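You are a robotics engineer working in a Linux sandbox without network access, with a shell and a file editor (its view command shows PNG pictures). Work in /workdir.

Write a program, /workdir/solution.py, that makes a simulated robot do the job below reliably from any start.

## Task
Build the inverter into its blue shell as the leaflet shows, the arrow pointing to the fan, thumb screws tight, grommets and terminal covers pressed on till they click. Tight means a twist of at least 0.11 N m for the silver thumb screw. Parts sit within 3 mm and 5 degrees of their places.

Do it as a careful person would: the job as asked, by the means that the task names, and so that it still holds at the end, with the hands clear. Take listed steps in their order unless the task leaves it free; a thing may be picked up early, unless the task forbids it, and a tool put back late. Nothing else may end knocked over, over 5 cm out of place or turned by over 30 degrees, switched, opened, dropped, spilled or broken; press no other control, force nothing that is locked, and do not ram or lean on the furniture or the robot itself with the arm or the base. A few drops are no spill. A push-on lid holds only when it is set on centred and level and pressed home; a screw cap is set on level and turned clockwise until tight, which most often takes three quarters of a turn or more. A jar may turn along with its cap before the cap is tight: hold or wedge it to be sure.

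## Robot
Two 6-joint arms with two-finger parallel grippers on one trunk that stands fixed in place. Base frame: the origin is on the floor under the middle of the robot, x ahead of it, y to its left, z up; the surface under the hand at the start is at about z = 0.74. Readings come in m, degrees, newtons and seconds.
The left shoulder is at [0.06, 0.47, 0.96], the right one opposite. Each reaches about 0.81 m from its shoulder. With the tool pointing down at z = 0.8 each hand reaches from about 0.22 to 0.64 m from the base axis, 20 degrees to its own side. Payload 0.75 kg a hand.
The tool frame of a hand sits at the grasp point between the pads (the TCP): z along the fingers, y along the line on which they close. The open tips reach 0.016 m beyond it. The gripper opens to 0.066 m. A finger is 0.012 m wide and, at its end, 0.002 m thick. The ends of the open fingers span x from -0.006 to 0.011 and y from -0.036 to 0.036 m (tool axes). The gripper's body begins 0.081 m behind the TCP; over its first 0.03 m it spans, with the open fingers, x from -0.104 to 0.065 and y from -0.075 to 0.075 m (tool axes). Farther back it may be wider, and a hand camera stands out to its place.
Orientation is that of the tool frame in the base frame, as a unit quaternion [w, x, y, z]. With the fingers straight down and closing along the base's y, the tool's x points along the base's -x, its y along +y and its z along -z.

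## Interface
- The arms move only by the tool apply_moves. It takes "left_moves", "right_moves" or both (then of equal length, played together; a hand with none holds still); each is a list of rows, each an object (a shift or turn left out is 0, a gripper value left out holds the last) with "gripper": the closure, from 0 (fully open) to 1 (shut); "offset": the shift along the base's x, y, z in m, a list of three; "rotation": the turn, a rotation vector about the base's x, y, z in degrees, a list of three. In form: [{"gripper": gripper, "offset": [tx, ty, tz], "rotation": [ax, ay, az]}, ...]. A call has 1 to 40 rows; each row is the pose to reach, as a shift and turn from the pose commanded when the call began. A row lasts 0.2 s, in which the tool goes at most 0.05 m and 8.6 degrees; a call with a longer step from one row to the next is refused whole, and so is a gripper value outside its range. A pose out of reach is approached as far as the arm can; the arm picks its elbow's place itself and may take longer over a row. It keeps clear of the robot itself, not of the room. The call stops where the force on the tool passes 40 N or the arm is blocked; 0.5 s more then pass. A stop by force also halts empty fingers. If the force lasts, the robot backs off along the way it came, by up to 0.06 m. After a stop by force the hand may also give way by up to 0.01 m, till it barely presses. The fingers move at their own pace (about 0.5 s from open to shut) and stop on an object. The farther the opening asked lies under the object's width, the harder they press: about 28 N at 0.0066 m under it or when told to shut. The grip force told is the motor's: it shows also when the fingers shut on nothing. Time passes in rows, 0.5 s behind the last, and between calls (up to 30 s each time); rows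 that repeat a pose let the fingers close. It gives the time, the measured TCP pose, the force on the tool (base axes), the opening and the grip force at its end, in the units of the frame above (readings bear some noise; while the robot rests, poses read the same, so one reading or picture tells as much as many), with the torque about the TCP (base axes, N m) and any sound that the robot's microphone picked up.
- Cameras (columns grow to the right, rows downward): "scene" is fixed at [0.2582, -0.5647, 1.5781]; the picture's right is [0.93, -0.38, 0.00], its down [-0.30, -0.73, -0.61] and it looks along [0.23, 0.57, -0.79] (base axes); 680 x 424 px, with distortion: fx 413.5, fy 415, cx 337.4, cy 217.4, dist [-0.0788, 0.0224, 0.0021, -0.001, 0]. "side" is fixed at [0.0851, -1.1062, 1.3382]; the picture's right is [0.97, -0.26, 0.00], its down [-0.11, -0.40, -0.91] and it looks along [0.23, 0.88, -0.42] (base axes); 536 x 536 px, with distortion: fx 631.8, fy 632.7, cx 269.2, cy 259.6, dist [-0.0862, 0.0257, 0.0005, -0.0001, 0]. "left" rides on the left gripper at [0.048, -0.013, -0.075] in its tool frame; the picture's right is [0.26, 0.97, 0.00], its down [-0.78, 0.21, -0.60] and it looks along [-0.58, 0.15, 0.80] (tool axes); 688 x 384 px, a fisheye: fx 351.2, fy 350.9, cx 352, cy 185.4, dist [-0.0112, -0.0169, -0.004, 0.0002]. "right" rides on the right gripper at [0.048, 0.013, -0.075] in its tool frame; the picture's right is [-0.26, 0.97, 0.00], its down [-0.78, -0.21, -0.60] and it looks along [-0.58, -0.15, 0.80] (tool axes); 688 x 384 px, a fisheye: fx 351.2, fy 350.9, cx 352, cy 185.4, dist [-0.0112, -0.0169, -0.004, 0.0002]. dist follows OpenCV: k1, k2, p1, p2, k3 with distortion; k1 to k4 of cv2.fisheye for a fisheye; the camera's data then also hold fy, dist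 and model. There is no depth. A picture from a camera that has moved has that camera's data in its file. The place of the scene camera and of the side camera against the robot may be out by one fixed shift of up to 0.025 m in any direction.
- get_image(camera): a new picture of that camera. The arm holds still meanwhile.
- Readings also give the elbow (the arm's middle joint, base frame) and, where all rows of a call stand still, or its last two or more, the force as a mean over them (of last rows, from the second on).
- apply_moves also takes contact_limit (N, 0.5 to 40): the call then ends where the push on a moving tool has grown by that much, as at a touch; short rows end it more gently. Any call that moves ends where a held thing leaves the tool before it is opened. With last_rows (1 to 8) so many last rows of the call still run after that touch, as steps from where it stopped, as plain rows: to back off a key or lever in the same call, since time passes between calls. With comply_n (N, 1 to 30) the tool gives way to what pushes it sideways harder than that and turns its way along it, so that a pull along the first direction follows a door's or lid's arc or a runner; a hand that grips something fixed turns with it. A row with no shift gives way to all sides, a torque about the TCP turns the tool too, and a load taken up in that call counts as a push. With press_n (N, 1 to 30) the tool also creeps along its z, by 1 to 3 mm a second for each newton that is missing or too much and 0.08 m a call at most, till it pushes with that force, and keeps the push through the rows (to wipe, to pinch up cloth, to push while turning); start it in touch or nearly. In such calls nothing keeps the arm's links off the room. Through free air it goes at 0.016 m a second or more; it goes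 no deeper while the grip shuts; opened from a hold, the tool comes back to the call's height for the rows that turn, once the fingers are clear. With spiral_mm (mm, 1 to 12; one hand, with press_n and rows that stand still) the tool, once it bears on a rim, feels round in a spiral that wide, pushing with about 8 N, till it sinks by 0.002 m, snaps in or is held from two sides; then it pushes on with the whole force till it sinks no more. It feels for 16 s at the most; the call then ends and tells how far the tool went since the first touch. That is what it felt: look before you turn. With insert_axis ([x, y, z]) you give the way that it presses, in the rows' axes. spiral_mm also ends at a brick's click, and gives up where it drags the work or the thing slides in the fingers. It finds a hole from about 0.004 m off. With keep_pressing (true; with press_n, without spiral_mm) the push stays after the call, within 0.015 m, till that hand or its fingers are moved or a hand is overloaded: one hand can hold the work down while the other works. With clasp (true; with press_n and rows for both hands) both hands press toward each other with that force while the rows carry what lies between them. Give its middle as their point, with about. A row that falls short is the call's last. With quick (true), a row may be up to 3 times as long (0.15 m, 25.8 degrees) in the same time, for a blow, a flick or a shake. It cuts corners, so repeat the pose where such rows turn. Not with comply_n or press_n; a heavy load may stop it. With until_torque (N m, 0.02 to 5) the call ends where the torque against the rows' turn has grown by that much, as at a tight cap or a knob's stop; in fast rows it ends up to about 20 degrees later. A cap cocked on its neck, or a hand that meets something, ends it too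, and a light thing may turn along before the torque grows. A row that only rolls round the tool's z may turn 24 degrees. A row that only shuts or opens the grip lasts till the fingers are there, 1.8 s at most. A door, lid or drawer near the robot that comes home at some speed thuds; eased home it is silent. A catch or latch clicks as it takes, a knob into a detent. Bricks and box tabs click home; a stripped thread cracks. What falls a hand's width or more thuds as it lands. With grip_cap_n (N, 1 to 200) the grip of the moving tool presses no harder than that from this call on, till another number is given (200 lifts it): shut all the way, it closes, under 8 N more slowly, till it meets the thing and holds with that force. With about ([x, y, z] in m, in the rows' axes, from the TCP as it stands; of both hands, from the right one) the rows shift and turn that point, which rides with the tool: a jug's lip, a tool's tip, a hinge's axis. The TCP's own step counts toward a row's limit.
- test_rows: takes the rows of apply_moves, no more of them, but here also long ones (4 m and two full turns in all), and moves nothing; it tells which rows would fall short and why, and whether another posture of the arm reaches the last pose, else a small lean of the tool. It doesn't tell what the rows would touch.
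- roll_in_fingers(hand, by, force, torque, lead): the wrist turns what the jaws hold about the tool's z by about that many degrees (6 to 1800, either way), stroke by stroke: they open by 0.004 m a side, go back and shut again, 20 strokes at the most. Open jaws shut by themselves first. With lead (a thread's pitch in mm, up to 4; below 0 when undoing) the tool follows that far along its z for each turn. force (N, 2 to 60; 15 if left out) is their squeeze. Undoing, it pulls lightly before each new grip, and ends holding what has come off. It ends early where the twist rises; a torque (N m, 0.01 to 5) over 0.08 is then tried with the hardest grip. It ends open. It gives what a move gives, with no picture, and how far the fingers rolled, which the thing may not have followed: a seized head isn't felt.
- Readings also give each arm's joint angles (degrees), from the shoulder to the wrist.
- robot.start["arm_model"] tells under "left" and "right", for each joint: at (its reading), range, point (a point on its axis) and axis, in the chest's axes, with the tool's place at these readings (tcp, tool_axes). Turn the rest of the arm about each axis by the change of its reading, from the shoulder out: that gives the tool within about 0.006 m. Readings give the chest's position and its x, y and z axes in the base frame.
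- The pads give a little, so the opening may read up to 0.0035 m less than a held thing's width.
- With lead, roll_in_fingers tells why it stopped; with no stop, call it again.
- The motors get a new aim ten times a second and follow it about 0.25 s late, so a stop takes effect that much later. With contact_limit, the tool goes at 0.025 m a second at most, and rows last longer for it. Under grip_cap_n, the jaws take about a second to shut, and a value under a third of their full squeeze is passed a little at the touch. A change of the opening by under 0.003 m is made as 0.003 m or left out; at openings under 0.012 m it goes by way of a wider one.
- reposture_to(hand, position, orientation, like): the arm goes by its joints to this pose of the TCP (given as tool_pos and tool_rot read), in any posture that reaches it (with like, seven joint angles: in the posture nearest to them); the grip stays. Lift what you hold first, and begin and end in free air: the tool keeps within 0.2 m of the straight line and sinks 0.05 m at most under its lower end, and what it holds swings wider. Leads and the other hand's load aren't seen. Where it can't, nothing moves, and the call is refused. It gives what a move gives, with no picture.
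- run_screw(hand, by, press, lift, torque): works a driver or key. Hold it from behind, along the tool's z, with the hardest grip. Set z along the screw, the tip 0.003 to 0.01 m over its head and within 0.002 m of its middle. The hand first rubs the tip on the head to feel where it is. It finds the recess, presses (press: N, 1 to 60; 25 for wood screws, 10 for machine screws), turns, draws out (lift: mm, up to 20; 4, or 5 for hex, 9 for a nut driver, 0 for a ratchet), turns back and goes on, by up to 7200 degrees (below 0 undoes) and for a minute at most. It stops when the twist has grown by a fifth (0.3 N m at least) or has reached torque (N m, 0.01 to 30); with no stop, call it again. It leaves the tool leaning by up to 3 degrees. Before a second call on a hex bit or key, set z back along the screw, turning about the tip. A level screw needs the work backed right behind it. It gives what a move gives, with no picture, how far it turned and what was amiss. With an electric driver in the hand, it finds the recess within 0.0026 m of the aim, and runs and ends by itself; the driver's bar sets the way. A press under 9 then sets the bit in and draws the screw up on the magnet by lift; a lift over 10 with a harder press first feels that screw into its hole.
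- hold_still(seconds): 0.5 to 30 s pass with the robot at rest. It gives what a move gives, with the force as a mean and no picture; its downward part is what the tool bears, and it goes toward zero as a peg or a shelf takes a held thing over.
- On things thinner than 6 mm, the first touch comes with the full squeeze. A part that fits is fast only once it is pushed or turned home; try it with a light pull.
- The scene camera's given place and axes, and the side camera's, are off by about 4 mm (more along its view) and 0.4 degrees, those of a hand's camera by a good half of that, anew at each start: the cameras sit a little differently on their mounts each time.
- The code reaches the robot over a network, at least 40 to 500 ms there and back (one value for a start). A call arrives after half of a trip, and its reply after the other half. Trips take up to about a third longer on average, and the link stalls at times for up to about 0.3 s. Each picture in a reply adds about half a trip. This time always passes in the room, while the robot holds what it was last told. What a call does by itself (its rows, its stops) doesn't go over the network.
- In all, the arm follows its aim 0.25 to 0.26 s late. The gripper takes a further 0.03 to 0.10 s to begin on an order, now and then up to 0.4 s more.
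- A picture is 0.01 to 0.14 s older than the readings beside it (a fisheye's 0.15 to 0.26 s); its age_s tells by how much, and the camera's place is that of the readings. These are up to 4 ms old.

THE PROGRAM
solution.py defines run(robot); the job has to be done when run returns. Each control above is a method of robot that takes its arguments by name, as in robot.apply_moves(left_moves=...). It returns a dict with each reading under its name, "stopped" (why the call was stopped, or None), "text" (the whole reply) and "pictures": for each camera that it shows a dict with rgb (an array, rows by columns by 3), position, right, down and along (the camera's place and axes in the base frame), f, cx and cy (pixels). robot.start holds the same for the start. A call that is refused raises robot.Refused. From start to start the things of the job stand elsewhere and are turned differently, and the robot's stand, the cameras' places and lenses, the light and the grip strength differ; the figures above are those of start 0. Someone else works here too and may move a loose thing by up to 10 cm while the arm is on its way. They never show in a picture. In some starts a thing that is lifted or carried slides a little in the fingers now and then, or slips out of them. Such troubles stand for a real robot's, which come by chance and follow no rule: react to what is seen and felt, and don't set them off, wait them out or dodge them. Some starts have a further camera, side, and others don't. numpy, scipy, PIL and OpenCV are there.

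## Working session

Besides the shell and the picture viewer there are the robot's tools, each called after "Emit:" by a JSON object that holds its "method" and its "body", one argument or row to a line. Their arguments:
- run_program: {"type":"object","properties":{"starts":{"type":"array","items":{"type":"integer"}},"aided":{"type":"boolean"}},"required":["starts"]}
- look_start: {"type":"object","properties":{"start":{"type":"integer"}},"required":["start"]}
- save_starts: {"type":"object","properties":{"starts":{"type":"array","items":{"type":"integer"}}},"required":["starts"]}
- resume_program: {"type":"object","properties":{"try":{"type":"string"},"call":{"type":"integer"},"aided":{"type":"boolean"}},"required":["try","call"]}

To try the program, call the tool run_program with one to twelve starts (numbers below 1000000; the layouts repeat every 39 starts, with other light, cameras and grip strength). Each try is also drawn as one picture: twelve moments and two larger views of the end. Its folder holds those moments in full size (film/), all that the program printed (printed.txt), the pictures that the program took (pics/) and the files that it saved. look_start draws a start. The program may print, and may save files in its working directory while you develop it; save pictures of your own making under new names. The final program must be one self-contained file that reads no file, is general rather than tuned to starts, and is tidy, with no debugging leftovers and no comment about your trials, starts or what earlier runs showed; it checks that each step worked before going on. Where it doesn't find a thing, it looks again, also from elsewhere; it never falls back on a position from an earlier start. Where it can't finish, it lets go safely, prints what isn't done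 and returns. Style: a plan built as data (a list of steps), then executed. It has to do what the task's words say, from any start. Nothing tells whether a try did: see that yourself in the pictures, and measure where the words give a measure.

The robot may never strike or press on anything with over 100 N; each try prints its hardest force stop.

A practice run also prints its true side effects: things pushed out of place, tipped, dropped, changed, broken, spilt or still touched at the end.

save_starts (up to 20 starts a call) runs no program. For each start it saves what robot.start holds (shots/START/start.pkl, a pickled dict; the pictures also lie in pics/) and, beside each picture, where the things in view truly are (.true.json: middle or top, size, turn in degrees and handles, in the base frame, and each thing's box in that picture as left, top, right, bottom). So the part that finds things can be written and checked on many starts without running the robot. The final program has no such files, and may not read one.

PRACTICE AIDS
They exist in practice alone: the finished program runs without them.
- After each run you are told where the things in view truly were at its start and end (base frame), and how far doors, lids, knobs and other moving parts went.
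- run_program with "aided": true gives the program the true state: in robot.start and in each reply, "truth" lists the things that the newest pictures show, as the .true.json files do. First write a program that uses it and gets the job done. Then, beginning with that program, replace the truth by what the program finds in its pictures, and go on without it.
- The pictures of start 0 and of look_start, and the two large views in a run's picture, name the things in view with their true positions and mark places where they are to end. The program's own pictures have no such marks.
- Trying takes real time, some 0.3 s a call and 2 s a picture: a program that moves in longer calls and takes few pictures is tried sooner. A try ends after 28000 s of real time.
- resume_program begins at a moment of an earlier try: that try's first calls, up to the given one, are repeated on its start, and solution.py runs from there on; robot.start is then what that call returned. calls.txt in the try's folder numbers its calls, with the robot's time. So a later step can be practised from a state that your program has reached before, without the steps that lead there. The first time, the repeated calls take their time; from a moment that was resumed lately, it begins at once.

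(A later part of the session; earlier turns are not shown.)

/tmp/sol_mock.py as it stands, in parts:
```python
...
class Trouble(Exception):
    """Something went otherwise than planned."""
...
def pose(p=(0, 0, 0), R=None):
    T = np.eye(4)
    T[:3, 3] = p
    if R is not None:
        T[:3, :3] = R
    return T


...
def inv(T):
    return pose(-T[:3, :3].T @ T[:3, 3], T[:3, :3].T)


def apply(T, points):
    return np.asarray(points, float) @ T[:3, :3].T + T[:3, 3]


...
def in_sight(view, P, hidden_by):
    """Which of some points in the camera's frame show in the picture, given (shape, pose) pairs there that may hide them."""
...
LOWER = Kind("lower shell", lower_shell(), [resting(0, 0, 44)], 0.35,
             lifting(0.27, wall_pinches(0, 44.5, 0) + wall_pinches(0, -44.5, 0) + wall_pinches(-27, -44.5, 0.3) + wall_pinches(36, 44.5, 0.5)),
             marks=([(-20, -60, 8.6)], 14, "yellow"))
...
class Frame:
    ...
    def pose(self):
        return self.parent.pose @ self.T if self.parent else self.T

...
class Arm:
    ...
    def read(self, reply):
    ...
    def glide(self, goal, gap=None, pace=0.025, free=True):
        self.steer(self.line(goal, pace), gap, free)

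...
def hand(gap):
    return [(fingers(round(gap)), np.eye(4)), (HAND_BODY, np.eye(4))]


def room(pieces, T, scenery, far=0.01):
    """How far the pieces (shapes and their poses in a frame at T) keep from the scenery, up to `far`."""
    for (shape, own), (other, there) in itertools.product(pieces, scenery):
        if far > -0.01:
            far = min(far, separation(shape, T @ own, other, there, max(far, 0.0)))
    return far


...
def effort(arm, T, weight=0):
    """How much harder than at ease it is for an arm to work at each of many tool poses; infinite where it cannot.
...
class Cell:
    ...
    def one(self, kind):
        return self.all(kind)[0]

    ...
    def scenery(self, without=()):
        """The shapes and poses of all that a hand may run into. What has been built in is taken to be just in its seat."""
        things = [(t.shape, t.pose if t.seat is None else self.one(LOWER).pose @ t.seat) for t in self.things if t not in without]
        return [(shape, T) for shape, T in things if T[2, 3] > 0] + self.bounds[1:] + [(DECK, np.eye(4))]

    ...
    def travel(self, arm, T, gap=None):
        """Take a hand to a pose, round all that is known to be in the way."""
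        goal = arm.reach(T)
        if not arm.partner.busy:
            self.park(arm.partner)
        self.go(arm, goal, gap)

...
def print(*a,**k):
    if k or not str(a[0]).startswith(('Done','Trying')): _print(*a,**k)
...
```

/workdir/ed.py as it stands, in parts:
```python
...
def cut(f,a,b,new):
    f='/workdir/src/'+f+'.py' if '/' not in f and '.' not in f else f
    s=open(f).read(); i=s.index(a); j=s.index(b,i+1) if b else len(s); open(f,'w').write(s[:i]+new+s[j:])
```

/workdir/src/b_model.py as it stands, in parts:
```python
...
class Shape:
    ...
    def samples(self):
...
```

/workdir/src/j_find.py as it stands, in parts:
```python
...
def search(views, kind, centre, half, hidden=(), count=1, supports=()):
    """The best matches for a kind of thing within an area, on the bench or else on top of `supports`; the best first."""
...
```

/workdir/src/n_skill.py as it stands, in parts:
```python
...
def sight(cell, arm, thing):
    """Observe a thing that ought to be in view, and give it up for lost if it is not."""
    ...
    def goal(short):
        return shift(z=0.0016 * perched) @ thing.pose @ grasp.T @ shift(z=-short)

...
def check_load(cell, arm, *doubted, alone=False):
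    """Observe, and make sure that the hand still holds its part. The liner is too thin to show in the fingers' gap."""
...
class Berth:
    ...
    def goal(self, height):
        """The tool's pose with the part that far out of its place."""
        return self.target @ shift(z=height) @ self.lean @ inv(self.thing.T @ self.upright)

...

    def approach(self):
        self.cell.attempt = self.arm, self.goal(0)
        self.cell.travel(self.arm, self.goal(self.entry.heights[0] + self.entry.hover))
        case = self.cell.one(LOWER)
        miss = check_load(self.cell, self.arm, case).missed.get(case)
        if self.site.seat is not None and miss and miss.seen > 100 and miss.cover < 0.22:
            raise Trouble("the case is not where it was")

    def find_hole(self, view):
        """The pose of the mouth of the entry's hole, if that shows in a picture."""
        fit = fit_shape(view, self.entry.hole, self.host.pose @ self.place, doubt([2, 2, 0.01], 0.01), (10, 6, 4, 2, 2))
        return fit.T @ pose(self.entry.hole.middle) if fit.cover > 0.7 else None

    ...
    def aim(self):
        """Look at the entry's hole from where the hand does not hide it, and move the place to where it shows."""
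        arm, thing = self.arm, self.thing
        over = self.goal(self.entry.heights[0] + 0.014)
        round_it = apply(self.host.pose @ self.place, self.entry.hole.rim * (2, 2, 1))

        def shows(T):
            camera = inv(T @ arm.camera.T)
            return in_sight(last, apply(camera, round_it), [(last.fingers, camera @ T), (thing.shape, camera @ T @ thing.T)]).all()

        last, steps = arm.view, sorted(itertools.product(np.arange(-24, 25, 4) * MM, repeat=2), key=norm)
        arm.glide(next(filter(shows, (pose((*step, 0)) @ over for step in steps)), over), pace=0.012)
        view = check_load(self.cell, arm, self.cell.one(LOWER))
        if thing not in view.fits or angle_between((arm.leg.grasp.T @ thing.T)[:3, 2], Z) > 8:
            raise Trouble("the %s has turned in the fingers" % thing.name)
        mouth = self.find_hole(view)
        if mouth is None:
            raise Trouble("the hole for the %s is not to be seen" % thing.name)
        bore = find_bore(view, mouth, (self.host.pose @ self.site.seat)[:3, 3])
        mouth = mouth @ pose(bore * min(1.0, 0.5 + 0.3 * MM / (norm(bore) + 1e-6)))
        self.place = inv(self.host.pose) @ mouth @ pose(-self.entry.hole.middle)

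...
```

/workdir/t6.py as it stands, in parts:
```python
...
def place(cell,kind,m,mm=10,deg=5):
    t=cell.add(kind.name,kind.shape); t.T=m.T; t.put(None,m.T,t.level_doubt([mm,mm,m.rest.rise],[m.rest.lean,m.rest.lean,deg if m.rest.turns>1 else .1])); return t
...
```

```bash
cd /workdir; cat src/c_view.py src/d_fit.py; cat /tmp/lid.py; cat tb.sh ln.sh mk.sh dr.sh; cat ck.py; cat exp/skip.txt
```

```text
# ---------------------------------------------------------------- pictures

class View:
    """A picture with its lens; `T` is the camera's pose in the base frame. `greys` gathers what grey looks like to that camera."""

    def __init__(self, picture, greys=None):
        self.rgb = picture["rgb"]
        self.some = self.rgb[2::6, 2::6].reshape(-1, 3) + np.float32(1)
        self.greys = [] if greys is None else greys
        if len(self.greys) < 12:
            cast = np.ones(3)
            for tolerance in (0.45, 0.3, 0.2):
                cast = unit(np.median(self.grey(cast, tolerance), axis=0)) * np.sqrt(3)
            self.greys.append(unit(self.grey(cast, 0.14)))
        self.f = np.array([picture["f"], picture.get("fy", picture["f"])])
        self.c = np.array([picture["cx"], picture["cy"]])
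        self.dist = np.array(picture.get("dist", np.zeros(5)), float)
        self.fisheye = picture.get("model") == "fisheye"
        self.size = np.array(self.rgb.shape[1::-1])
        axes = np.c_[picture["right"], picture["down"], picture["along"]]
        self.T = pose(picture["position"], Rotation.from_matrix(axes).as_matrix())
        self.clear, self.paints = np.ones(self.rgb.shape[:2], np.uint8), {}

    def pixels(self, P):
        """Where points given in the camera's frame fall in the picture."""
        k = self.dist
        if self.fisheye:
            r = np.hypot(P[..., 0], P[..., 1]) + 1e-12
            t = np.arctan2(r, P[..., 2])
            u = np.minimum(t, 1.25) ** 2
            bent = t * (1 + u * (k[0] + u * (k[1] + u * (k[2] + u * k[3]))))
            return P[..., :2] * (bent / r)[..., None] * self.f + self.c
        x, y = np.moveaxis(P[..., :2] / np.maximum(P[..., 2:], 1e-3), -1, 0)
        u = np.minimum(x * x + y * y, 1.5)
        g = 1 + u * (k[0] + u * (k[1] + u * k[4]))
        bent = np.stack([x * g + 2 * k[2] * x * y + k[3] * (u + 2 * x * x),
                         y * g + 2 * k[3] * x * y + k[2] * (u + 2 * y * y)], -1)
        return bent * self.f + self.c

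    def rays(self, uv):
        """Unit rays in the camera's frame through pixels."""
        K = np.array([[self.f[0], 0, self.c[0]], [0, self.f[1], self.c[1]], [0, 0, 1]])
        undo = cv2.fisheye.undistortPoints if self.fisheye else cv2.undistortPoints
        xy = undo(np.array(uv, float).reshape(-1, 1, 2), K, self.dist).reshape(-1, 2)
        return unit(np.c_[xy, np.ones(len(xy))])

    def project(self, points):
        return self.pixels(apply(inv(self.T), points))

    def on_level(self, uv, z):
        """Where the rays through pixels meet the level z."""
        rays = self.rays(uv) @ self.T[:3, :3].T
        return self.T[:3, 3] + rays * ((z - self.T[2, 3]) / np.minimum(rays[:, 2:], -1e-3))

    def sample(self, image, uv):
        uv = np.asarray(uv, np.float32)
        uv = uv if uv.ndim == 3 else uv[None]
        return cv2.remap(image, uv[..., 0], uv[..., 1], cv2.INTER_LINEAR)

    def grey(self, cast, tolerance):
        """The colours of the brighter pixels that are grey under a colour cast."""
        some = self.some / cast
        bright = some.mean(axis=1)
        grey = (np.ptp(some, axis=1) < tolerance * bright) & (bright > max(70, 0.5 * np.percentile(bright, 85)))
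        return np.vstack([self.some[grey], np.tile(160 * cast, (40, 1))])

    @cached_property
    def colour(self):
        """The picture, smoothed and scaled so that the grey bench is about (1, 1, 1)."""
        cast = np.median(np.vstack(self.greys), axis=0) * np.sqrt(3)
        return cv2.GaussianBlur(self.rgb.astype(np.float32), (0, 0), 0.7) / np.float32(cast * np.median(self.grey(cast, 0.08) / cast))

    @cached_property
    def light(self):
        return np.log(self.colour.mean(axis=2) + 0.05)

    @cached_property
    def grain(self):
        """By how much the colour of a plain surface changes over two pixels."""
        return np.percentile(np.linalg.norm(self.colour[::5, 2:] - self.colour[::5, :-2], axis=2), 45)

    def shows(self, paint):
        """How well each pixel suits a paint. Bare metal differs from the bench only in its fine glints; amid blue, it is plain to see."""
        if paint not in self.paints:
            like = likeness(paint, self.colour)
            if paint == "silver":
                fine = cv2.GaussianBlur(self.light, (0, 0), 0.6)
                glints = cv2.GaussianBlur(np.abs(fine - cv2.GaussianBlur(fine, (0, 0), 1.6)), (0, 0), 1.2)
                apart = cv2.erode(np.uint8(cv2.GaussianBlur(like * (self.light > -1.05), (0, 0), 1.5) > 0.6) * self.clear, np.ones((7, 7)))
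                glints = cv2.morphologyEx(np.clip(glints / np.median(glints) / 1.3 - 1.35, 0, 1) * apart, cv2.MORPH_CLOSE, np.ones((5, 5)))
                like = np.maximum(glints, like * (cv2.blur(self.shows("blue"), (61, 61)) > 135))
            if paint == "pale":  # in an overexposed spot, the hue is lost
                like = np.maximum(like, (self.rgb.max(axis=2) > 247) * likeness("white", self.colour / 1.15))
            self.paints[paint] = np.uint8(255 * like)
        return self.paints[paint]


# Each paint: its hue (degrees) and how far that may be off, its range of saturation, its range of brightness.
PAINTS = {
    "blue": (221, 12, (0.42, 1.0), (0.12, 9.0)),
    "yellow": (52, 13, (0.35, 1.0), (0.55, 9.0)),
    "brass": (42, 12, (0.2, 1.0), (0.15, 9.0)),
    "wood": (30, 8, (0.32, 1.0), (0.15, 9.0)),
    "red": (356, 12, (0.50, 1.0), (0.30, 9.0)),
    "pink": (342, 14, (0.17, 0.62), (0.65, 9.0)),
    "green": (140, 32, (0.28, 1.0), (0.10, 9.0)),
    "pale": (66, 26, (0.08, 0.30), (0.75, 9.0)),
    "silver": (0, 180, (0.0, 0.30), (0.15, 9.0)),
    "white": (0, 180, (0.0, 0.20), (1.05, 9.0)),
    "copper": (26, 8, (0.40, 1.0), (0.3, 9.0)),
    "black": (0, 180, (0.0, 0.42), (0.0, 0.52)),
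    "bench": (0, 180, (0.0, 0.11), (0.5, 1.45)),
    "paper": (0, 180, (0.0, 0.22), (1.3, 9.0)),
    "any": (0, 180, (0.0, 1.0), (0.0, 9.0)),
}


def likeness(paint, colour):
    """How well colours (last axis) suit a paint, from 0 to 1."""
    hue, spread, saturation, brightness = PAINTS[paint]
    h, s, v = np.moveaxis(cv2.cvtColor(np.ascontiguousarray(colour, np.float32), cv2.COLOR_RGB2HSV), -1, 0)

    def ramp(x):
        return np.clip(0.5 + x, 0, 1)

    return (ramp((1.5 * spread - np.abs(wrap(h - hue))) / spread)
            * ramp((s - saturation[0]) / (0.5 * saturation[0]) if saturation[0] else 1) * ramp((saturation[1] - s) / 0.15 if saturation[1] < 1 else 1)
            * ramp((v - brightness[0]) / (0.5 * brightness[0]) if brightness[0] else 1) * ramp((brightness[1] - v) / 0.3))


# ---------------------------------------------------------------- fitting a shape to a picture

Edges = namedtuple("Edges", "points normals targets weights bold")
Fit = namedtuple("Fit", "T cover seen spread")


def in_sight(view, P, hidden_by):
    """Which of some points in the camera's frame show in the picture, given (shape, pose) pairs there that may hide them."""
    uv = view.pixels(P)
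    seen = (P[:, 2] > 0.01) & ((uv > 3) & (uv < view.size - 4)).all(axis=1)
    for other, T in hidden_by:
        seen &= other.cast(inv(T)[:3, 3], unit(P) @ T[:3, :3])[0] > np.linalg.norm(P, axis=1) - MM
    return seen


def changes(colour):
    """How fast the colour changes along lines of pixels, where that is at a peak, and by what part of a pixel the peak lies off."""
    change = np.linalg.norm(colour[:, 2:] - colour[:, :-2], axis=2)
    before, here, after = change[:, :-2], change[:, 1:-1], change[:, 2:]
    return here * (here >= before) * (here > after), np.clip(0.5 * (after - before) / np.maximum(2 * here - before - after, 1e-6), -0.5, 0.5)


def find_rim(view, face, seen_as, reach, hidden_by=()):
    """Find a face's rim as the first edge that is met from its plain side."""
    P = apply(seen_as, face.rim)
    uv = view.pixels(P)
    along, spokes = (np.roll(uv, -1, axis=0) - np.roll(uv, 1, axis=0)) / 2, uv - uv.mean(axis=0)
    normals = unit(along[:, ::-1] * (1, -1))
    sizes = (spokes * normals).sum(axis=1)
    normals *= np.sign(sizes)[:, None] * (-1 if face.hole else 1)
    steps = np.arange(-int(np.clip(0.8 * np.abs(sizes).min() + 20 * face.hole, 3, reach + 5)), reach + 4)
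    line = uv[:, None] + steps[:, None] * normals[:, None]
    peaks, fine = changes(np.mean([view.sample(view.colour, line + k * along[:, None]) for k in (-1, 0, 1)], axis=0))
    peaks *= peaks > np.maximum(view.grain + 0.02, 0.15 * peaks.max(axis=1, keepdims=True))
    first = np.arange(len(uv)), (peaks > 0).argmax(axis=1)
    targets = uv + (steps[2:-2][first[1]] + fine[first])[:, None] * normals
    keep = in_sight(view, P, hidden_by)
    return Edges(face.rim[keep], normals[keep], targets[keep], np.tanh(peaks[first] / 0.1)[keep], np.ones(keep.sum(), bool))


def find_edges(view, shape, seen_as, reach, hidden_by=()):
    """Search `reach` pixels to both sides of each visible edge of a shape, whose pose in the camera's frame is `seen_as`."""
    eye = inv(seen_as)[:3, 3]
    index = shape.outline(eye)
    P = apply(seen_as, shape.samples[index, :3])
    uv = view.pixels(P)
    along = view.pixels(P + 0.1 * MM * shape.samples[index, 3:6] @ seen_as[:3, :3].T) - uv
    normals = unit(along[:, ::-1] * (1, -1))
    keep = in_sight(view, P, hidden_by)
    if keep.any():
        keep[keep] = view.sample(view.clear, uv[keep])[0] > 0
    index, uv, normals = index[keep], uv[keep], normals[keep]
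    if not len(index):
        return Edges(P[:0], normals, uv, np.zeros(0), np.zeros(0, bool))

    (far_a, a, face_a), (far_b, b, face_b) = (
        shape.cast(eye, view.rays(uv + side * normals) @ seen_as[:3, :3]) for side in (-1.5, 1.5))
    paint_a, paint_b = shape.paints[a], shape.paints[b]
    bold = paint_a != paint_b
    creased = (a >= 0) & ((face_a * face_b).sum(axis=1) < 0.85) & (reach <= 2)
    keep = bold | creased
    index, uv, normals, paint_a, paint_b, bold = (x[keep] for x in (index, uv, normals, paint_a, paint_b, bold))
    if not len(index):
        return Edges(P[:0], normals, uv, np.zeros(0), bold)

    steps = np.arange(-reach - 2, reach + 3)
    line = uv[:, None] + steps[:, None] * normals[:, None]
    faint = shape.paints[0] == "silver"
    colour = np.mean([view.sample(view.colour, line + k * normals[:, None, ::-1] * (1, -1)) for k in ((-2, 0, 2) if faint else (0,))], axis=0)
    clear = view.sample(view.clear, line) > 0
    peaks, fine = changes(colour)
    score = np.tanh((peaks - 1.5 * view.grain) / 0.05 if faint else peaks / 0.12) * ((peaks > 0) & clear[:, :-4] & clear[:, 4:])
    if faint:
        outward = (np.int8(paint_b == "") - (paint_a == ""))[:, None]
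        score *= 1 - 0.6 * np.abs(outward) * view.sample(view.shows("silver"), line[:, 2:-2] + 6 * (outward * normals)[:, None]) / 255
    for paint in set(paint_a[bold]) | set(paint_b[bold]):
        if paint:
            like = likeness(paint, colour)
            for own, other, inner, outer in ((paint_a, paint_b, like[:, :-4], like[:, 4:]), (paint_b, paint_a, like[:, 4:], like[:, :-4])):
                rows = bold & (own == paint)
                score[rows] *= inner[rows]
                rows &= (other == "") & (paint not in ("silver", "any"))
                score[rows] *= 1 - 0.85 * outer[rows]
    best = (score * np.exp(-0.5 * (steps[2:-2] / (reach + 0.5)) ** 2)).argmax(axis=1)
    pick = np.arange(len(index)), best
    targets = uv + (steps[2:-2][best] + fine[pick])[:, None] * normals
    weights = np.where(score[pick] > 0.12, score[pick], 0) * np.where(bold, 1.0, 0.3)
    return Edges(shape.samples[index, :3], normals, targets, weights, bold)


def edge_misfit(view, seen_as, edges):
    """How far each edge lies off in pixels, and how that changes with a twist of the shape."""
    P = apply(seen_as, edges.points)
    uv = view.pixels(P)
    pull = np.stack([((view.pixels(P + 1e-5 * axis) - uv) * edges.normals).sum(axis=1)
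                     for axis in seen_as[:3, :3].T], axis=1) / 1e-5
    return ((edges.targets - uv) * edges.normals).sum(axis=1), np.c_[pull, np.cross(edges.points, pull)]


def fit_shape(view, shape, guess, spread, reaches=(14, 10, 6, 4, 2, 2), hidden_by=(), start=None):
    """Fit a shape's pose (base frame) to a picture, given a guess and its covariance in the shape's frame."""
    to_camera = inv(view.T)
    hidden_by = [(other, to_camera @ T) for other, T in hidden_by]
    expected = to_camera @ guess
    seen_as = expected if start is None else to_camera @ start
    prior = information = np.linalg.inv(spread)
    cover, seen, round_face = 0, 0, isinstance(shape, Face)
    for reach in reaches:
        edges = (find_rim if round_face else find_edges)(view, shape, seen_as, reach, hidden_by)
        seen = int(edges.bold.sum())
        if (edges.weights > 0).sum() < 6:
            return Fit(view.T @ seen_as, 0.0, seen, spread)
        for scale in (max(0.5, reach / 2), max(0.5, reach / 4), max(0.5, reach / 6)):
            miss, J = edge_misfit(view, seen_as, edges)
            w = edges.weights / (1 + (miss / scale) ** 2) ** 2 / (1 + scale ** 2)
            information = prior + J.T @ (w[:, None] * J)
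            step = np.linalg.solve(information, J.T @ (w * miss) - prior @ twist(inv(expected) @ seen_as))
            seen_as = seen_as @ untwist(step)
        cover = float(((np.abs(miss) < max(1.0 + 0.3 * round_face, reach / 3)) & (edges.weights > 0) & edges.bold).sum()) / max(seen, 1)
    return Fit(view.T @ seen_as, cover, seen, np.linalg.inv(information))


def find_bore(view, hole, expected):
    """Where the bore of a brass post lies under a hole of the upper shell: a shift from the pose of the hole's mouth."""
    step, eye = 0.2 * MM, apply(inv(hole), view.T[:3, 3])
    grid = np.stack(np.meshgrid(*[np.arange(-20, 21) * step] * 2, [0], indexing="ij"), -1)[:, :, 0]
    centres = grid[6:-6, 6:-6].reshape(-1, 1, 1, 3)

    def within(radius, depth, centre=0):
        return np.clip(0.5 + (radius * MM - np.linalg.norm((grid - depth * MM * eye / eye[2] - centre)[..., :2], axis=-1)) / step, 0, 1)

    window, blur = within(2.6, 0) * within(2.6, 2), norm(eye) / view.f[0] / step
    layers = np.stack(np.broadcast_arrays(window * (within(4.27, 2, centres) - within(2, 2, centres)), window, within(2.6, 0), 1.0), 1)
    layers = gaussian_filter(layers, (0, 0, blur, blur)).reshape(len(centres), 4, -1)
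    red = view.sample(view.colour, view.project(apply(hole, grid)))[..., 0].ravel()
    shades = np.linalg.solve(layers @ layers.transpose(0, 2, 1) + 1e-3 * np.eye(4), (layers @ red)[..., None])
    miss = np.hypot(((shades * layers).sum(axis=1) - red).std(axis=1), 0.01) + (shades[:, 0, 0] < 0)
    astray = np.linalg.norm((centres[:, 0, 0] - apply(inv(hole), expected))[:, :2], axis=1)
    return centres[np.argmin(30 * np.log(miss) + np.log1p((astray / MM) ** 2)), 0, 0]
import re,glob,sys
import numpy as np
def vec(s): return np.array([float(x) for x in s.split()])
rows=[]
for d in sorted(glob.glob('runs/04[2-7]_start*')):
    try: L=open(d+'/log.txt').read().split('\n')
    except: continue
    for i,l in enumerate(L):
        if 'bring up to seat' in l:
            take=[x for x in L[:i] if 'take up[' in x][-1]
            tilt=re.search(r'(left|right) tilt (-?\d+)',take).groups()
            q=vec(re.search(r'q \[(.*?)\]',l).group(1))
            j=i+1; seen=''; rubs=[]
            while j<len(L) and 'result up' not in L[j] and not L[j].startswith('=='):
                if L[j].startswith(' o'): seen+='L' if 'low:' in L[j].split('|')[0] else '-'
                if 'entered 0.029' in L[j]: seen+='|'
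                if ' rub ' in L[j]: rubs.append(re.search(r'from ([\d.]+)',L[j]).group(1))
                j+=1
            res=re.search(r'TRUEOFF\[(.*?)\]',L[j]) if j<len(L) else None
            k=j; bores=[]
            while k<len(L) and 'STEP' not in L[k] and 'TROUBLE' not in L[k]:
                m=re.search(r'bore \[(.*?)\] expected \[(.*?)\]',L[k])
                if m: bores.append((vec(m.group(1)),vec(m.group(2))))
                k+=1
            print(d[5:].replace('_start',':'),tilt[0][0]+tilt[1],f'el{q[2]:.0f}',seen,'rub'+','.join(rubs) if rubs else '',vec(res.group(1)) if res else None,' '.join(f'{max(np.hypot(*a[0]),np.hypot(*b[0])):.1f}/{max(np.hypot(*a[1]),np.hypot(*b[1])):.1f}' for a,b in zip(bores[::2],bores[1::2])),'T' if k<len(L) and 'TROUBLE' in L[k] else '')
#!/bin/bash
# tb.sh RUN : troubles per start
for d in /workdir/runs/$1_start*; do echo "## $(basename $d) $(grep STEP $d/log.txt | awk '{printf "%s:%s ", substr($2,1,3), $NF}')"
grep -nE "TROUBLE|FAILED" $d/log.txt | grep -v "torque grew\|no place to look" | sed -E "s/: the force on the tool.*one/ F/; s/; the commanded pose is now the measured one//; s/ < _run_code.*//" | sed -E "s/ +TROUBLE \(['\"](the |there is )?/ /; s/['\"],\) @ / @/; s/(play|steer|glide|carry_out|run|__enter__|<module>)( < |$)//g; s/ < /</g" | cut -c1-${W:-105} | awk '{k=$0; sub(/^[0-9]+:/,"",k); if(k==p){printf " +%s",substr($0,1,index($0,":")-1)}else{printf "\n%s",$0}; p=k} END{print ""}' | grep .; done
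#!/bin/bash
# ln.sh RUN_startS from to : terse log by line numbers
sed -n "$2,$3p" runs/$1/log.txt | grep -v "${V:-^ o\|^ s \|CHECKP\|plan$\|  match\|  fit\|  search}" | sed -E 's/ +/ /g; s/\[ /[/g; s/\. / /g; s/\.\]/]/g; s/ c=[0-9]+ cpu=[0-9]+//; s/== t=/@/; s/ < (carry_out|run|<module>).*//; s/: the force on the tool.*one//; s/; the commanded pose is now the measured one//; s/\.0 t/ t/g; s/the thumb screw//; s/-0 /0 /g; s/TRUEOFF/TO/' | cut -c1-${W:-170} | grep -v "${X:-^$}"
#!/bin/bash
# mk.sh starts...
cd /workdir; cp solution.py /tmp/sol_mock.py
echo "$@" | tr ' ' '\n' | xargs -P2 -I{} bash -c 'export MD=/tmp/mock{}; rm -rf $MD; r=$(timeout 600 python mock.py {} ${RATE:-0} 2>&1 | tail -3 | tr "\n" " "); echo "$r $(grep -E "TROUBLE|Error" $MD/log.txt | cut -c12-75 | sort | uniq -c | tr -s " \n" " ")"; rm -f $MD/*.pkl'
#!/bin/bash
# dr.sh starts...
cd /workdir; echo "$@" | tr ' ' '\n' | xargs -P2 -n3 python dry.py > v/a.txt 2>&1
sed -E 's/ [0-9]\.[0-9],[0-9]\.[0-9]([]>])/\1/g; s/\[scr.>strip\] scr/S/g; s/>0\.[0-9]+,-?0\.[0-9]+//g; s/N=[0-9]+ //; s/there is no way to bring//' v/a.txt | cut -c1-330
"""offline restore of a run's checkpoint: cell=load_ck('040_start21',1624)"""
from dry import *
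import dev,dry
_src=open('/workdir/exp/hook.py').read(); _a=_src.index('def _names'); _b=_src.index('def checkpoint'); _c=_src.index('def restore'); _d=_src.index("@around(None,'stand_case')")
COUNT=[0]; CALLS={}
exec(_src[_a:_b]+_src[_c:_d])
def load_ck(run,n):
    s=int(run.split('start')[1])%39
    class R: start=start_of(s)
    cell=Cell(R); d=pickle.load(open(f'/workdir/runs/{run}/ck{n:04d}.pkl','rb')); restore(cell,d); dry.CELL=cell
    return cell
def remaining(cell): return [st for st in PLAN if free_seats(cell,st)]
def go(cell,steps=None):
    LOG.clear(); PICS.clear(); snap(cell,'start'); st=Stances(cell); steps=steps or remaining(cell); t0=time.time()
    try:
        while steps:
            step=steps[0]; stand_case(cell,st,steps)
            try: leg=fetch(cell,step)
            except NoWay:
                LOG.append('NOWAY'); st.barred.append((step,cell.one(LOWER).pose))
                if len(st.barred)>4: raise
                continue
            T=leg.site.host.pose@leg.place; q=leg.arm.joints_for(T@leg.grasp.T)
            LOG.append(f"{step.kind.name[:3] if not step.kind is SCREW else 'scr'}{leg.arm.side[0].upper()}{slant(leg.grasp) or ''}:{eff(leg,leg.pick):.1f},{eff(leg,T):.1f}(sh{q[1]:.0f} el{q[2]:.0f})")
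            th=leg.thing; th.put(leg.site.host,leg.place,doubt(1,1)); th.rest=None; th.seat=leg.site.seat
            if not free_seats(cell,step): steps.pop(0)
    except Trouble as e: LOG.append('TROUBLE '+str(e))
    print(f'{time.time()-t0:.0f}s',' '.join(LOG),flush=True)
    snap(cell,'end'); P=PICS[:11]+PICS[11:][-1:]; P+=[P[0]*0]*(-len(P)%4); cv2.imwrite('v/ck.png',np.vstack([np.hstack(P[i:i+4]) for i in range(0,len(P),4)]))
if __name__=='__main__':
    for a in sys.argv[1:]:
        r,n=a.split(':'); print(a,end=' '); go(load_ck(r if '_' in r else '040_start'+r,int(n)))
{}
```

```bash
cd /workdir; cat > /tmp/hov.py <<'E'
import re,glob,collections
C=collections.defaultdict(lambda:[0,0,0])
for d in sorted(glob.glob('runs/04[4-7]_start*')):
    try: L=open(d+'/log.txt').read().split('\n')
    except: continue
    for i,l in enumerate(L):
        m=re.search(r'bring ([a-z]+)\d? to seat',l)
        if m:
            o=next((x for x in L[i+1:i+6] if x.startswith(' o')),None)
            if o is None: continue
            f=o.split('|')[0]; k=m.group(1); host={'pad':'board','red':'fan','blk':'fan'}.get(k,'low')
            C[k][0]+=1; C[k][1]+= 'low:' in f; C[k][2]+= ('low:' in f or host+':' in f)
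for k,v in C.items(): print(k,v)
E
python /tmp/hov.py; cat ed.py; sed -n 1,60p dry.py
```

```text
gro [98, 94, 94]
liner [24, 24, 24]
board [22, 22, 22]
pad [20, 20, 20]
fan [19, 19, 19]
out [23, 23, 23]
up [24, 0, 0]
scr [69, 66, 66]
red [27, 25, 25]
blk [20, 17, 17]
def sub(f,a,b,n=1):
    f='/workdir/src/'+f+'.py' if '/' not in f and '.' not in f else f
    s=open(f).read(); assert a in s,(f,a); assert n!=1 or s.count(a)==1,(f,a,s.count(a)); open(f,'w').write(s.replace(a,b))
def cut(f,a,b,new):
    f='/workdir/src/'+f+'.py' if '/' not in f and '.' not in f else f
    s=open(f).read(); i=s.index(a); j=s.index(b,i+1) if b else len(s); open(f,'w').write(s[:i]+new+s[j:])
from lay import *
import copy
rng=np.random.default_rng(0)
def make(s):
    class R: start=start_of(s)
    cell=Cell(R); L,(dx,dy)=layout(s)
    for k,T in L:
        t=cell.add(k); rest=k.rests[0]
        if k is SCREW: T=T@turn(Z,90) if abs(T[2,0])>.5 else T
        if k is GROMMET and s==17 and T[2,3]<.752: T=flat(T[0,3],T[1,3],30)@k.rests[1].T; rest=k.rests[1]
        t.lie(T,rest,1,1)
    cell.bounds=[(Shape([box(*sd,(-1,0),'any') for sd in (((0,(.235+dx)*1e3),(-900,900)),((0,1000),(-900,(dy-.49)*1e3)),((0,1000),((dy+.53)*1e3,900)))],20.),shift(z=TABLE)),(leaflet(),flat(.70+dx,dy,0))]
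    while min(Floor(cell.bounds[1:]).clearance(t.shape,t.pose[None])[0] for t in cell.things)<.02: cell.bounds[1]=(cell.bounds[1][0],shift(x=.01)@cell.bounds[1][1])
    f=Floor(cell.scenery()+cell.bounds); r=np.random.default_rng(s)
    P=np.array([flat(.42+dx+.08*a,-.1+dy+.08*b)@RED_COVER.rests[0].T for a,b in r.normal(size=(200,2))]); T=P[np.flatnonzero(f.clearance(RED_COVER.shape,P)>.015)[0]]
    cell.add(RED_COVER).lie(T,RED_COVER.rests[0],1,1)
    return cell
LOG=[]; PICS=[]
def snap(cell,txt): PICS.append(draw([(t.shape,t.pose) for t in cell.things]+cell.bounds[1:],txt,280))
def eff(leg,T): return float(reach_costs(CELL,[leg.grasp],T[None])[0,CELL.arms.index(leg.arm),0])
def shift_part(cell,leg):
    LOG.append(f"[{leg.thing.name.split()[-1][:3]}{leg.arm.side[0].upper()}{'' if leg.grasp.width else '*'}>{'strip' if leg.site.host is not cell.bench else '%.2f,%.2f'%tuple(leg.place[:2,3])}{'/%.0f'%heading(leg.place[:3,0]) if leg.thing.kind is LOWER else ''} {eff(leg,leg.pick):.1f},{eff(leg,leg.place):.1f}]")
    leg.thing.lie(leg.place,leg.site.rest,1,1)
    if leg.thing.kind is LOWER: snap(cell,'lift')
def slide(cell,move):
    leg=move.leg
    LOG.append(f"<drag{leg.arm.side[0].upper()} {leg.place[0,3]:.2f},{leg.place[1,3]:.2f}/{heading(leg.place[:3,0]):.0f} {eff(leg,leg.pick):.1f},{eff(leg,leg.place):.1f}>"); leg.thing.lie(leg.place,leg.site.rest,1,1); snap(cell,'drag')
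def pick(cell,leg):
    if leg.opener: retilt(cell,leg)
def retilt(cell,leg):
    real=dev.pick; got=[]
    def stop(c,l): got.append(l); raise StopIteration
    dev.pick=stop
    try: RT(cell,leg)
    except StopIteration: LOG.append(f'(rt{slant(leg.opener)} {eff(got[0],leg.pick):.1f},{eff(got[0],got[0].place):.1f},{eff(leg,got[0].place):.1f})'); leg=leg
    finally: dev.pick=real
import dev; RT=dev.retilt; dev.retilt=retilt; dev.shift_part,dev.slide,dev.pick=shift_part,slide,pick
def dry(s):
    global CELL
    t0=time.time(); CELL=cell=make(s); LOG.clear(); PICS.clear(); snap(cell,str(s)); st=Stances(cell); steps=list(PLAN); worst=0
    try:
        while steps:
            step=steps[0]
            stand_case(cell,st,steps)
            try: leg=fetch(cell,step)
            except NoWay:
                LOG.append('NOWAY'); st.barred.append((step,cell.one(LOWER).pose))
                if len(st.barred)>4: raise
                continue
            T=leg.site.host.pose@leg.place
            a,b=eff(leg._replace(grasp=leg.opener or leg.grasp),leg.pick),eff(leg,T); worst=max(worst,a,b)
            LOG.append(f"{step.kind.name[:3] if not step.kind is SCREW else 'scr'}{leg.arm.side[0].upper()}{slant(leg.grasp) or ''}"+(f":{a:.1f},{b:.1f}" if max(a,b)>1 else ''))
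            th=leg.thing; th.put(leg.site.host,leg.place,doubt(1,1)); th.rest=None
            th.seat=leg.site.seat
            if not free_seats(cell,step): steps.pop(0)
    except Trouble as e:
        LOG.append('TROUBLE '+str(e)); snap(cell,str(e)); cv2.imwrite(f'v/fail{s}.png',PICS[-1])
        parts=loose(cell,step.kind); case=cell.one(LOWER); r=Relay(cell,parts,[Site(case.pose@q,np.inf,case,step.entry,None) for q in free_seats(cell,step)],step.slants)
        c0=np.minimum.reduceat(r.cost.min(axis=2),r.first); [r.vet(a,b) for a,b in np.argwhere(np.isfinite(r.cost).any(axis=1))]; c1=np.minimum.reduceat(r.cost.min(axis=2),r.first)
        LOG.append('\n   '+' | '.join(f'{x.T[0,3]:.3f},{x.T[1,3]:.3f} ax{heading(x.T[:3,2]):.0f} {a.round(1)}{b.round(1)}' for x,a,b in zip(r.sites,c0,c1))+f' held {Relay(cell,parts,resting_sites(cell,parts)).holds(True).min(axis=1)}')
```

```bash
cd /workdir; cat > /tmp/e1.py <<'E'
from ed import *
cut('n_skill','    def approach(self):','    def find_hole','''    def peek(self, points, share, height, stride, allowed=lambda T: True):
        """Observe from a height over the place, as far aside as it takes for the hand to leave a share of some points in sight."""
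        arm, thing, last, over = self.arm, self.thing, self.arm.view, self.goal(height)

        def shows(T):
            camera = inv(T @ arm.camera.T)
            seen = in_sight(last, apply(camera, points), [(last.fingers, camera @ T), (thing.shape, camera @ T @ thing.T)])
            return seen.mean() >= share and allowed(T)

        steps = sorted(itertools.product(np.arange(-6, 7) * stride, repeat=2), key=norm)
        arm.glide(next(filter(shows, (pose((*step, 0)) @ over for step in steps)), over), pace=0.012)
        return check_load(self.cell, arm, self.cell.one(LOWER))

    def approach(self):
        """Bring the part over its place. Before a seat, make sure of the case, if need be by looking past the part."""
        cell, arm, case, height = self.cell, self.arm, self.cell.one(LOWER), self.entry.heights[0] + self.entry.hover

        def easy(T):
            return (effort(arm, T) < effort(arm, arm.tool.pose) + 1.5
                    and room(hand(arm.gap) + [(self.thing.shape, self.thing.T)], T, cell.scenery([self.thing])) > 0.008)

        cell.attempt = arm, self.goal(0)
        cell.travel(arm, self.goal(height))
        if case in check_load(cell, arm, case).fits or self.site.seat is None:
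            return
        miss = self.peek(apply(case.pose, case.shape.samples[::40, :3]), 0.3, height, 0.016, easy).missed.get(case)
        if miss and miss.seen > 100 and miss.cover < 0.22:
            raise Trouble("the case is not where it was")
        arm.glide(self.goal(height), pace=0.012)

''')
cut('n_skill','''        arm, thing = self.arm, self.thing
        over = self.goal(self.entry.heights[0] + 0.014)''','        if thing not in view.fits or angle_between','''        arm, thing = self.arm, self.thing
        view = self.peek(apply(self.host.pose @ self.place, self.entry.hole.rim * (2, 2, 1)), 1, self.entry.heights[0] + 0.014, 0.004)
''')
E
python /tmp/e1.py; cat src/b_model.py | sed -n 1,127p; cat st2.py
```

```text
# ---------------------------------------------------------------- shapes of things

class Solid:
    """A convex piece of one paint. Edges flatter than `crease` show only in outline."""

    def __init__(self, corners, paint, crease=35, drawn=True):
        self.corners = np.array(corners, float) * MM
        self.paint, self.crease, self.drawn = paint, crease, drawn
        hull = ConvexHull(self.corners)
        eq = hull.equations
        self.planes = eq[np.unique(eq.round(6), axis=0, return_index=True)[1]]
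        self.edges = []
        for i, (face, around) in enumerate(zip(hull.simplices, hull.neighbors)):
            for k, j in enumerate(around):
                bend = eq[i, :3] @ eq[j, :3]
                if j > i and bend < 0.99999:
                    a, b = self.corners[np.delete(face, k)]
                    self.edges.append((a, b, eq[i, :3], eq[j, :3], bend < np.cos(np.radians(crease))))


def box(x, y, z, paint, **more):
    return Solid(list(itertools.product(x, y, z)), paint, **more)


def lathe(centre, profile, paint, axis=2, sides=24, **more):
    """A turned piece: `profile` lists (place along the axis, radius) in mm."""
    a = np.arange(sides) * 2 * np.pi / sides
    rings = [np.c_[r * np.cos(a), r * np.sin(a), np.full(sides, h)] for h, r in profile]
    return Solid(np.roll(np.vstack(rings), axis + 1, axis=1) + centre, paint, **more)


class Shape:
    """A thing made of solids, with points sampled along its edges."""

    def __init__(self, solids, spacing=2.0):
        self.solids, self.spacing = solids, spacing * MM
        self.planes = np.vstack([s.planes for s in solids])
        self.first = np.cumsum([0] + [len(s.planes) for s in solids[:-1]])
        self.paints = np.array([s.paint for s in solids] + [""])
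        self.corners = np.vstack([s.corners for s in solids])
        self.low, self.high = self.corners.min(axis=0), self.corners.max(axis=0)
        self.middle, self.radius = (self.low + self.high) / 2, norm(self.high - self.low) / 2

    def depth(self, points):
        """Roughly the distance of each point from the shape; below zero inside it."""
        d = points @ self.planes[:, :3].T + self.planes[:, 3]
        return np.maximum.reduceat(d, self.first, axis=1).min(axis=1)

    def cast(self, eye, rays):
        """For each ray from the eye: how far it gets, the solid it meets (-1 for none), the normal there."""
        height = (self.planes[:, :3] @ eye + self.planes[:, 3]).astype(np.float32)
        slope = rays.astype(np.float32) @ self.planes[:, :3].T.astype(np.float32)
        slope[np.abs(slope) < 1e-9] = 1e-9
        t = -height / slope
        enter = np.maximum.reduceat(np.where(slope < 0, t, 0), self.first, axis=1)
        leave = np.minimum.reduceat(np.where(slope > 0, t, np.inf), self.first, axis=1)
        enter[enter >= leave] = np.inf
        far = enter.min(axis=1)
        face = np.abs(t - np.minimum(far, 9.0)[:, None]).argmin(axis=1)
        return far, np.where(np.isfinite(far), enter.argmin(axis=1), -1), self.planes[face, :3]

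    @cached_property
    def probes(self):
        """Points along all edges, for telling how near the shape comes to another."""
        step = min(3 * self.spacing, self.radius / 2)
        points = np.vstack([np.linspace(a, b, int(norm(b - a) / step) + 2) for s in self.solids for a, b, *_ in s.edges])
        return points[np.unique((points / (step / 3)).round(), axis=0, return_index=True)[1]]

    @cached_property
    def hull(self):
        return self.corners[ConvexHull(self.corners).vertices]

    @cached_property
    def footprint(self):
        """Points that stand for the ground which the shape takes up."""
        grid = np.mgrid[self.low[0]:self.high[0]:0.014, self.low[1]:self.high[1]:0.014, 0:1].reshape(3, -1).T + (0, 0, 1.8 * MM)
        points = np.vstack([self.hull, self.probes, grid[self.depth(grid) < 0]])
        level = points[:, :2] if self.radius > 0.02 else points
        return np.float32(points[np.unique((level / 0.008).round(), axis=0, return_index=True)[1]])

    @cached_property
    def samples(self):
        rows = []
        for k, solid in enumerate(self.solids):
            for a, b, n1, n2, sharp in solid.edges if solid.drawn else ():
                count = max(1, round(norm(b - a) / self.spacing))
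                for t in (np.arange(count) + 0.5) / count:
                    rows.append(np.r_[a + t * (b - a), unit(b - a), n1, n2, sharp, k])
        return np.array(rows)

    def outline(self, eye):
        """The edge samples that can be seen from the eye: their rows in `samples`."""
        s = self.samples
        rays = s[:, :3] - eye
        front1, front2 = (rays * s[:, 6:9]).sum(1) < 0, (rays * s[:, 9:12]).sum(1) < 0
        index = np.flatnonzero(np.where(s[:, 12] > 0, front1 | front2, front1 ^ front2))
        length = np.linalg.norm(rays[index], axis=1)
        return index[self.cast(eye, rays[index] / length[:, None])[0] > length - 0.3 * MM]


class Face(Shape):
    """A plain round face at a height on a thing's z, or a round hole in a plain surface."""

    def __init__(self, radius, height, hole=False):
        super().__init__([lathe((0, 0, 0), [(height - 0.01, radius), (height, radius)], "any")])
        a = np.radians(np.arange(0, 360, 6))
        self.rim, self.hole = np.c_[radius * np.cos(a), radius * np.sin(a), np.full(len(a), height)] * MM, hole


def joined(things):
    """The shape that some things make together, in the frame of the first."""
    return Shape([Solid(apply(inv(things[0].pose) @ t.pose, s.corners) / MM, s.paint, s.crease, s.drawn) for t in things for s in t.kind.shape.solids],
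                 things[0].shape.spacing / MM)


def separation(a, at_a, b, at_b, far):
    """Roughly the distance between two shapes at two poses, told up to `far`."""
    nearest = far
    if norm(apply(at_a, a.middle) - apply(at_b, b.middle)) < a.radius + b.radius + far:
        for one, other, T in ((a, b, inv(at_b) @ at_a), (b, a, inv(at_a) @ at_b)):
            P = apply(T, one.probes)
            P = P[((P > other.low - far) & (P < other.high + far)).all(axis=1)]
            if len(P):
                nearest = min(nearest, other.depth(P).min())
    return nearest
"""cell + views as they were at an observation: cell,views=at_obs('044_start62',[320,321])"""
from ck import *
def at_obs(run,ns):
    V=[ob(run,n) for n in ns]; cks=sorted(glob.glob(f'/workdir/runs/{run}/ck*.pkl'))
    f=[c for c in cks if pickle.load(open(c,'rb'))['time']<=V[-1].time][-1]; cell=load_ck(run,int(f[-8:-4]))
    for t,(n,T) in zip(cell.things,V[-1].things):
        if T[2,3]<0: t.lose()
        elif t.parent is None: t.T=T
        else: t.T=inv(t.parent.pose)@T
    for v in V:
        a=cell.arms[v.side=='right']; v.arm=a; v.fingers=fingers(round(v.gap*2)/2); v.frame=Frame(cell.belief,None,v.T,doubt(1.5,.5))
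    return cell,V
```

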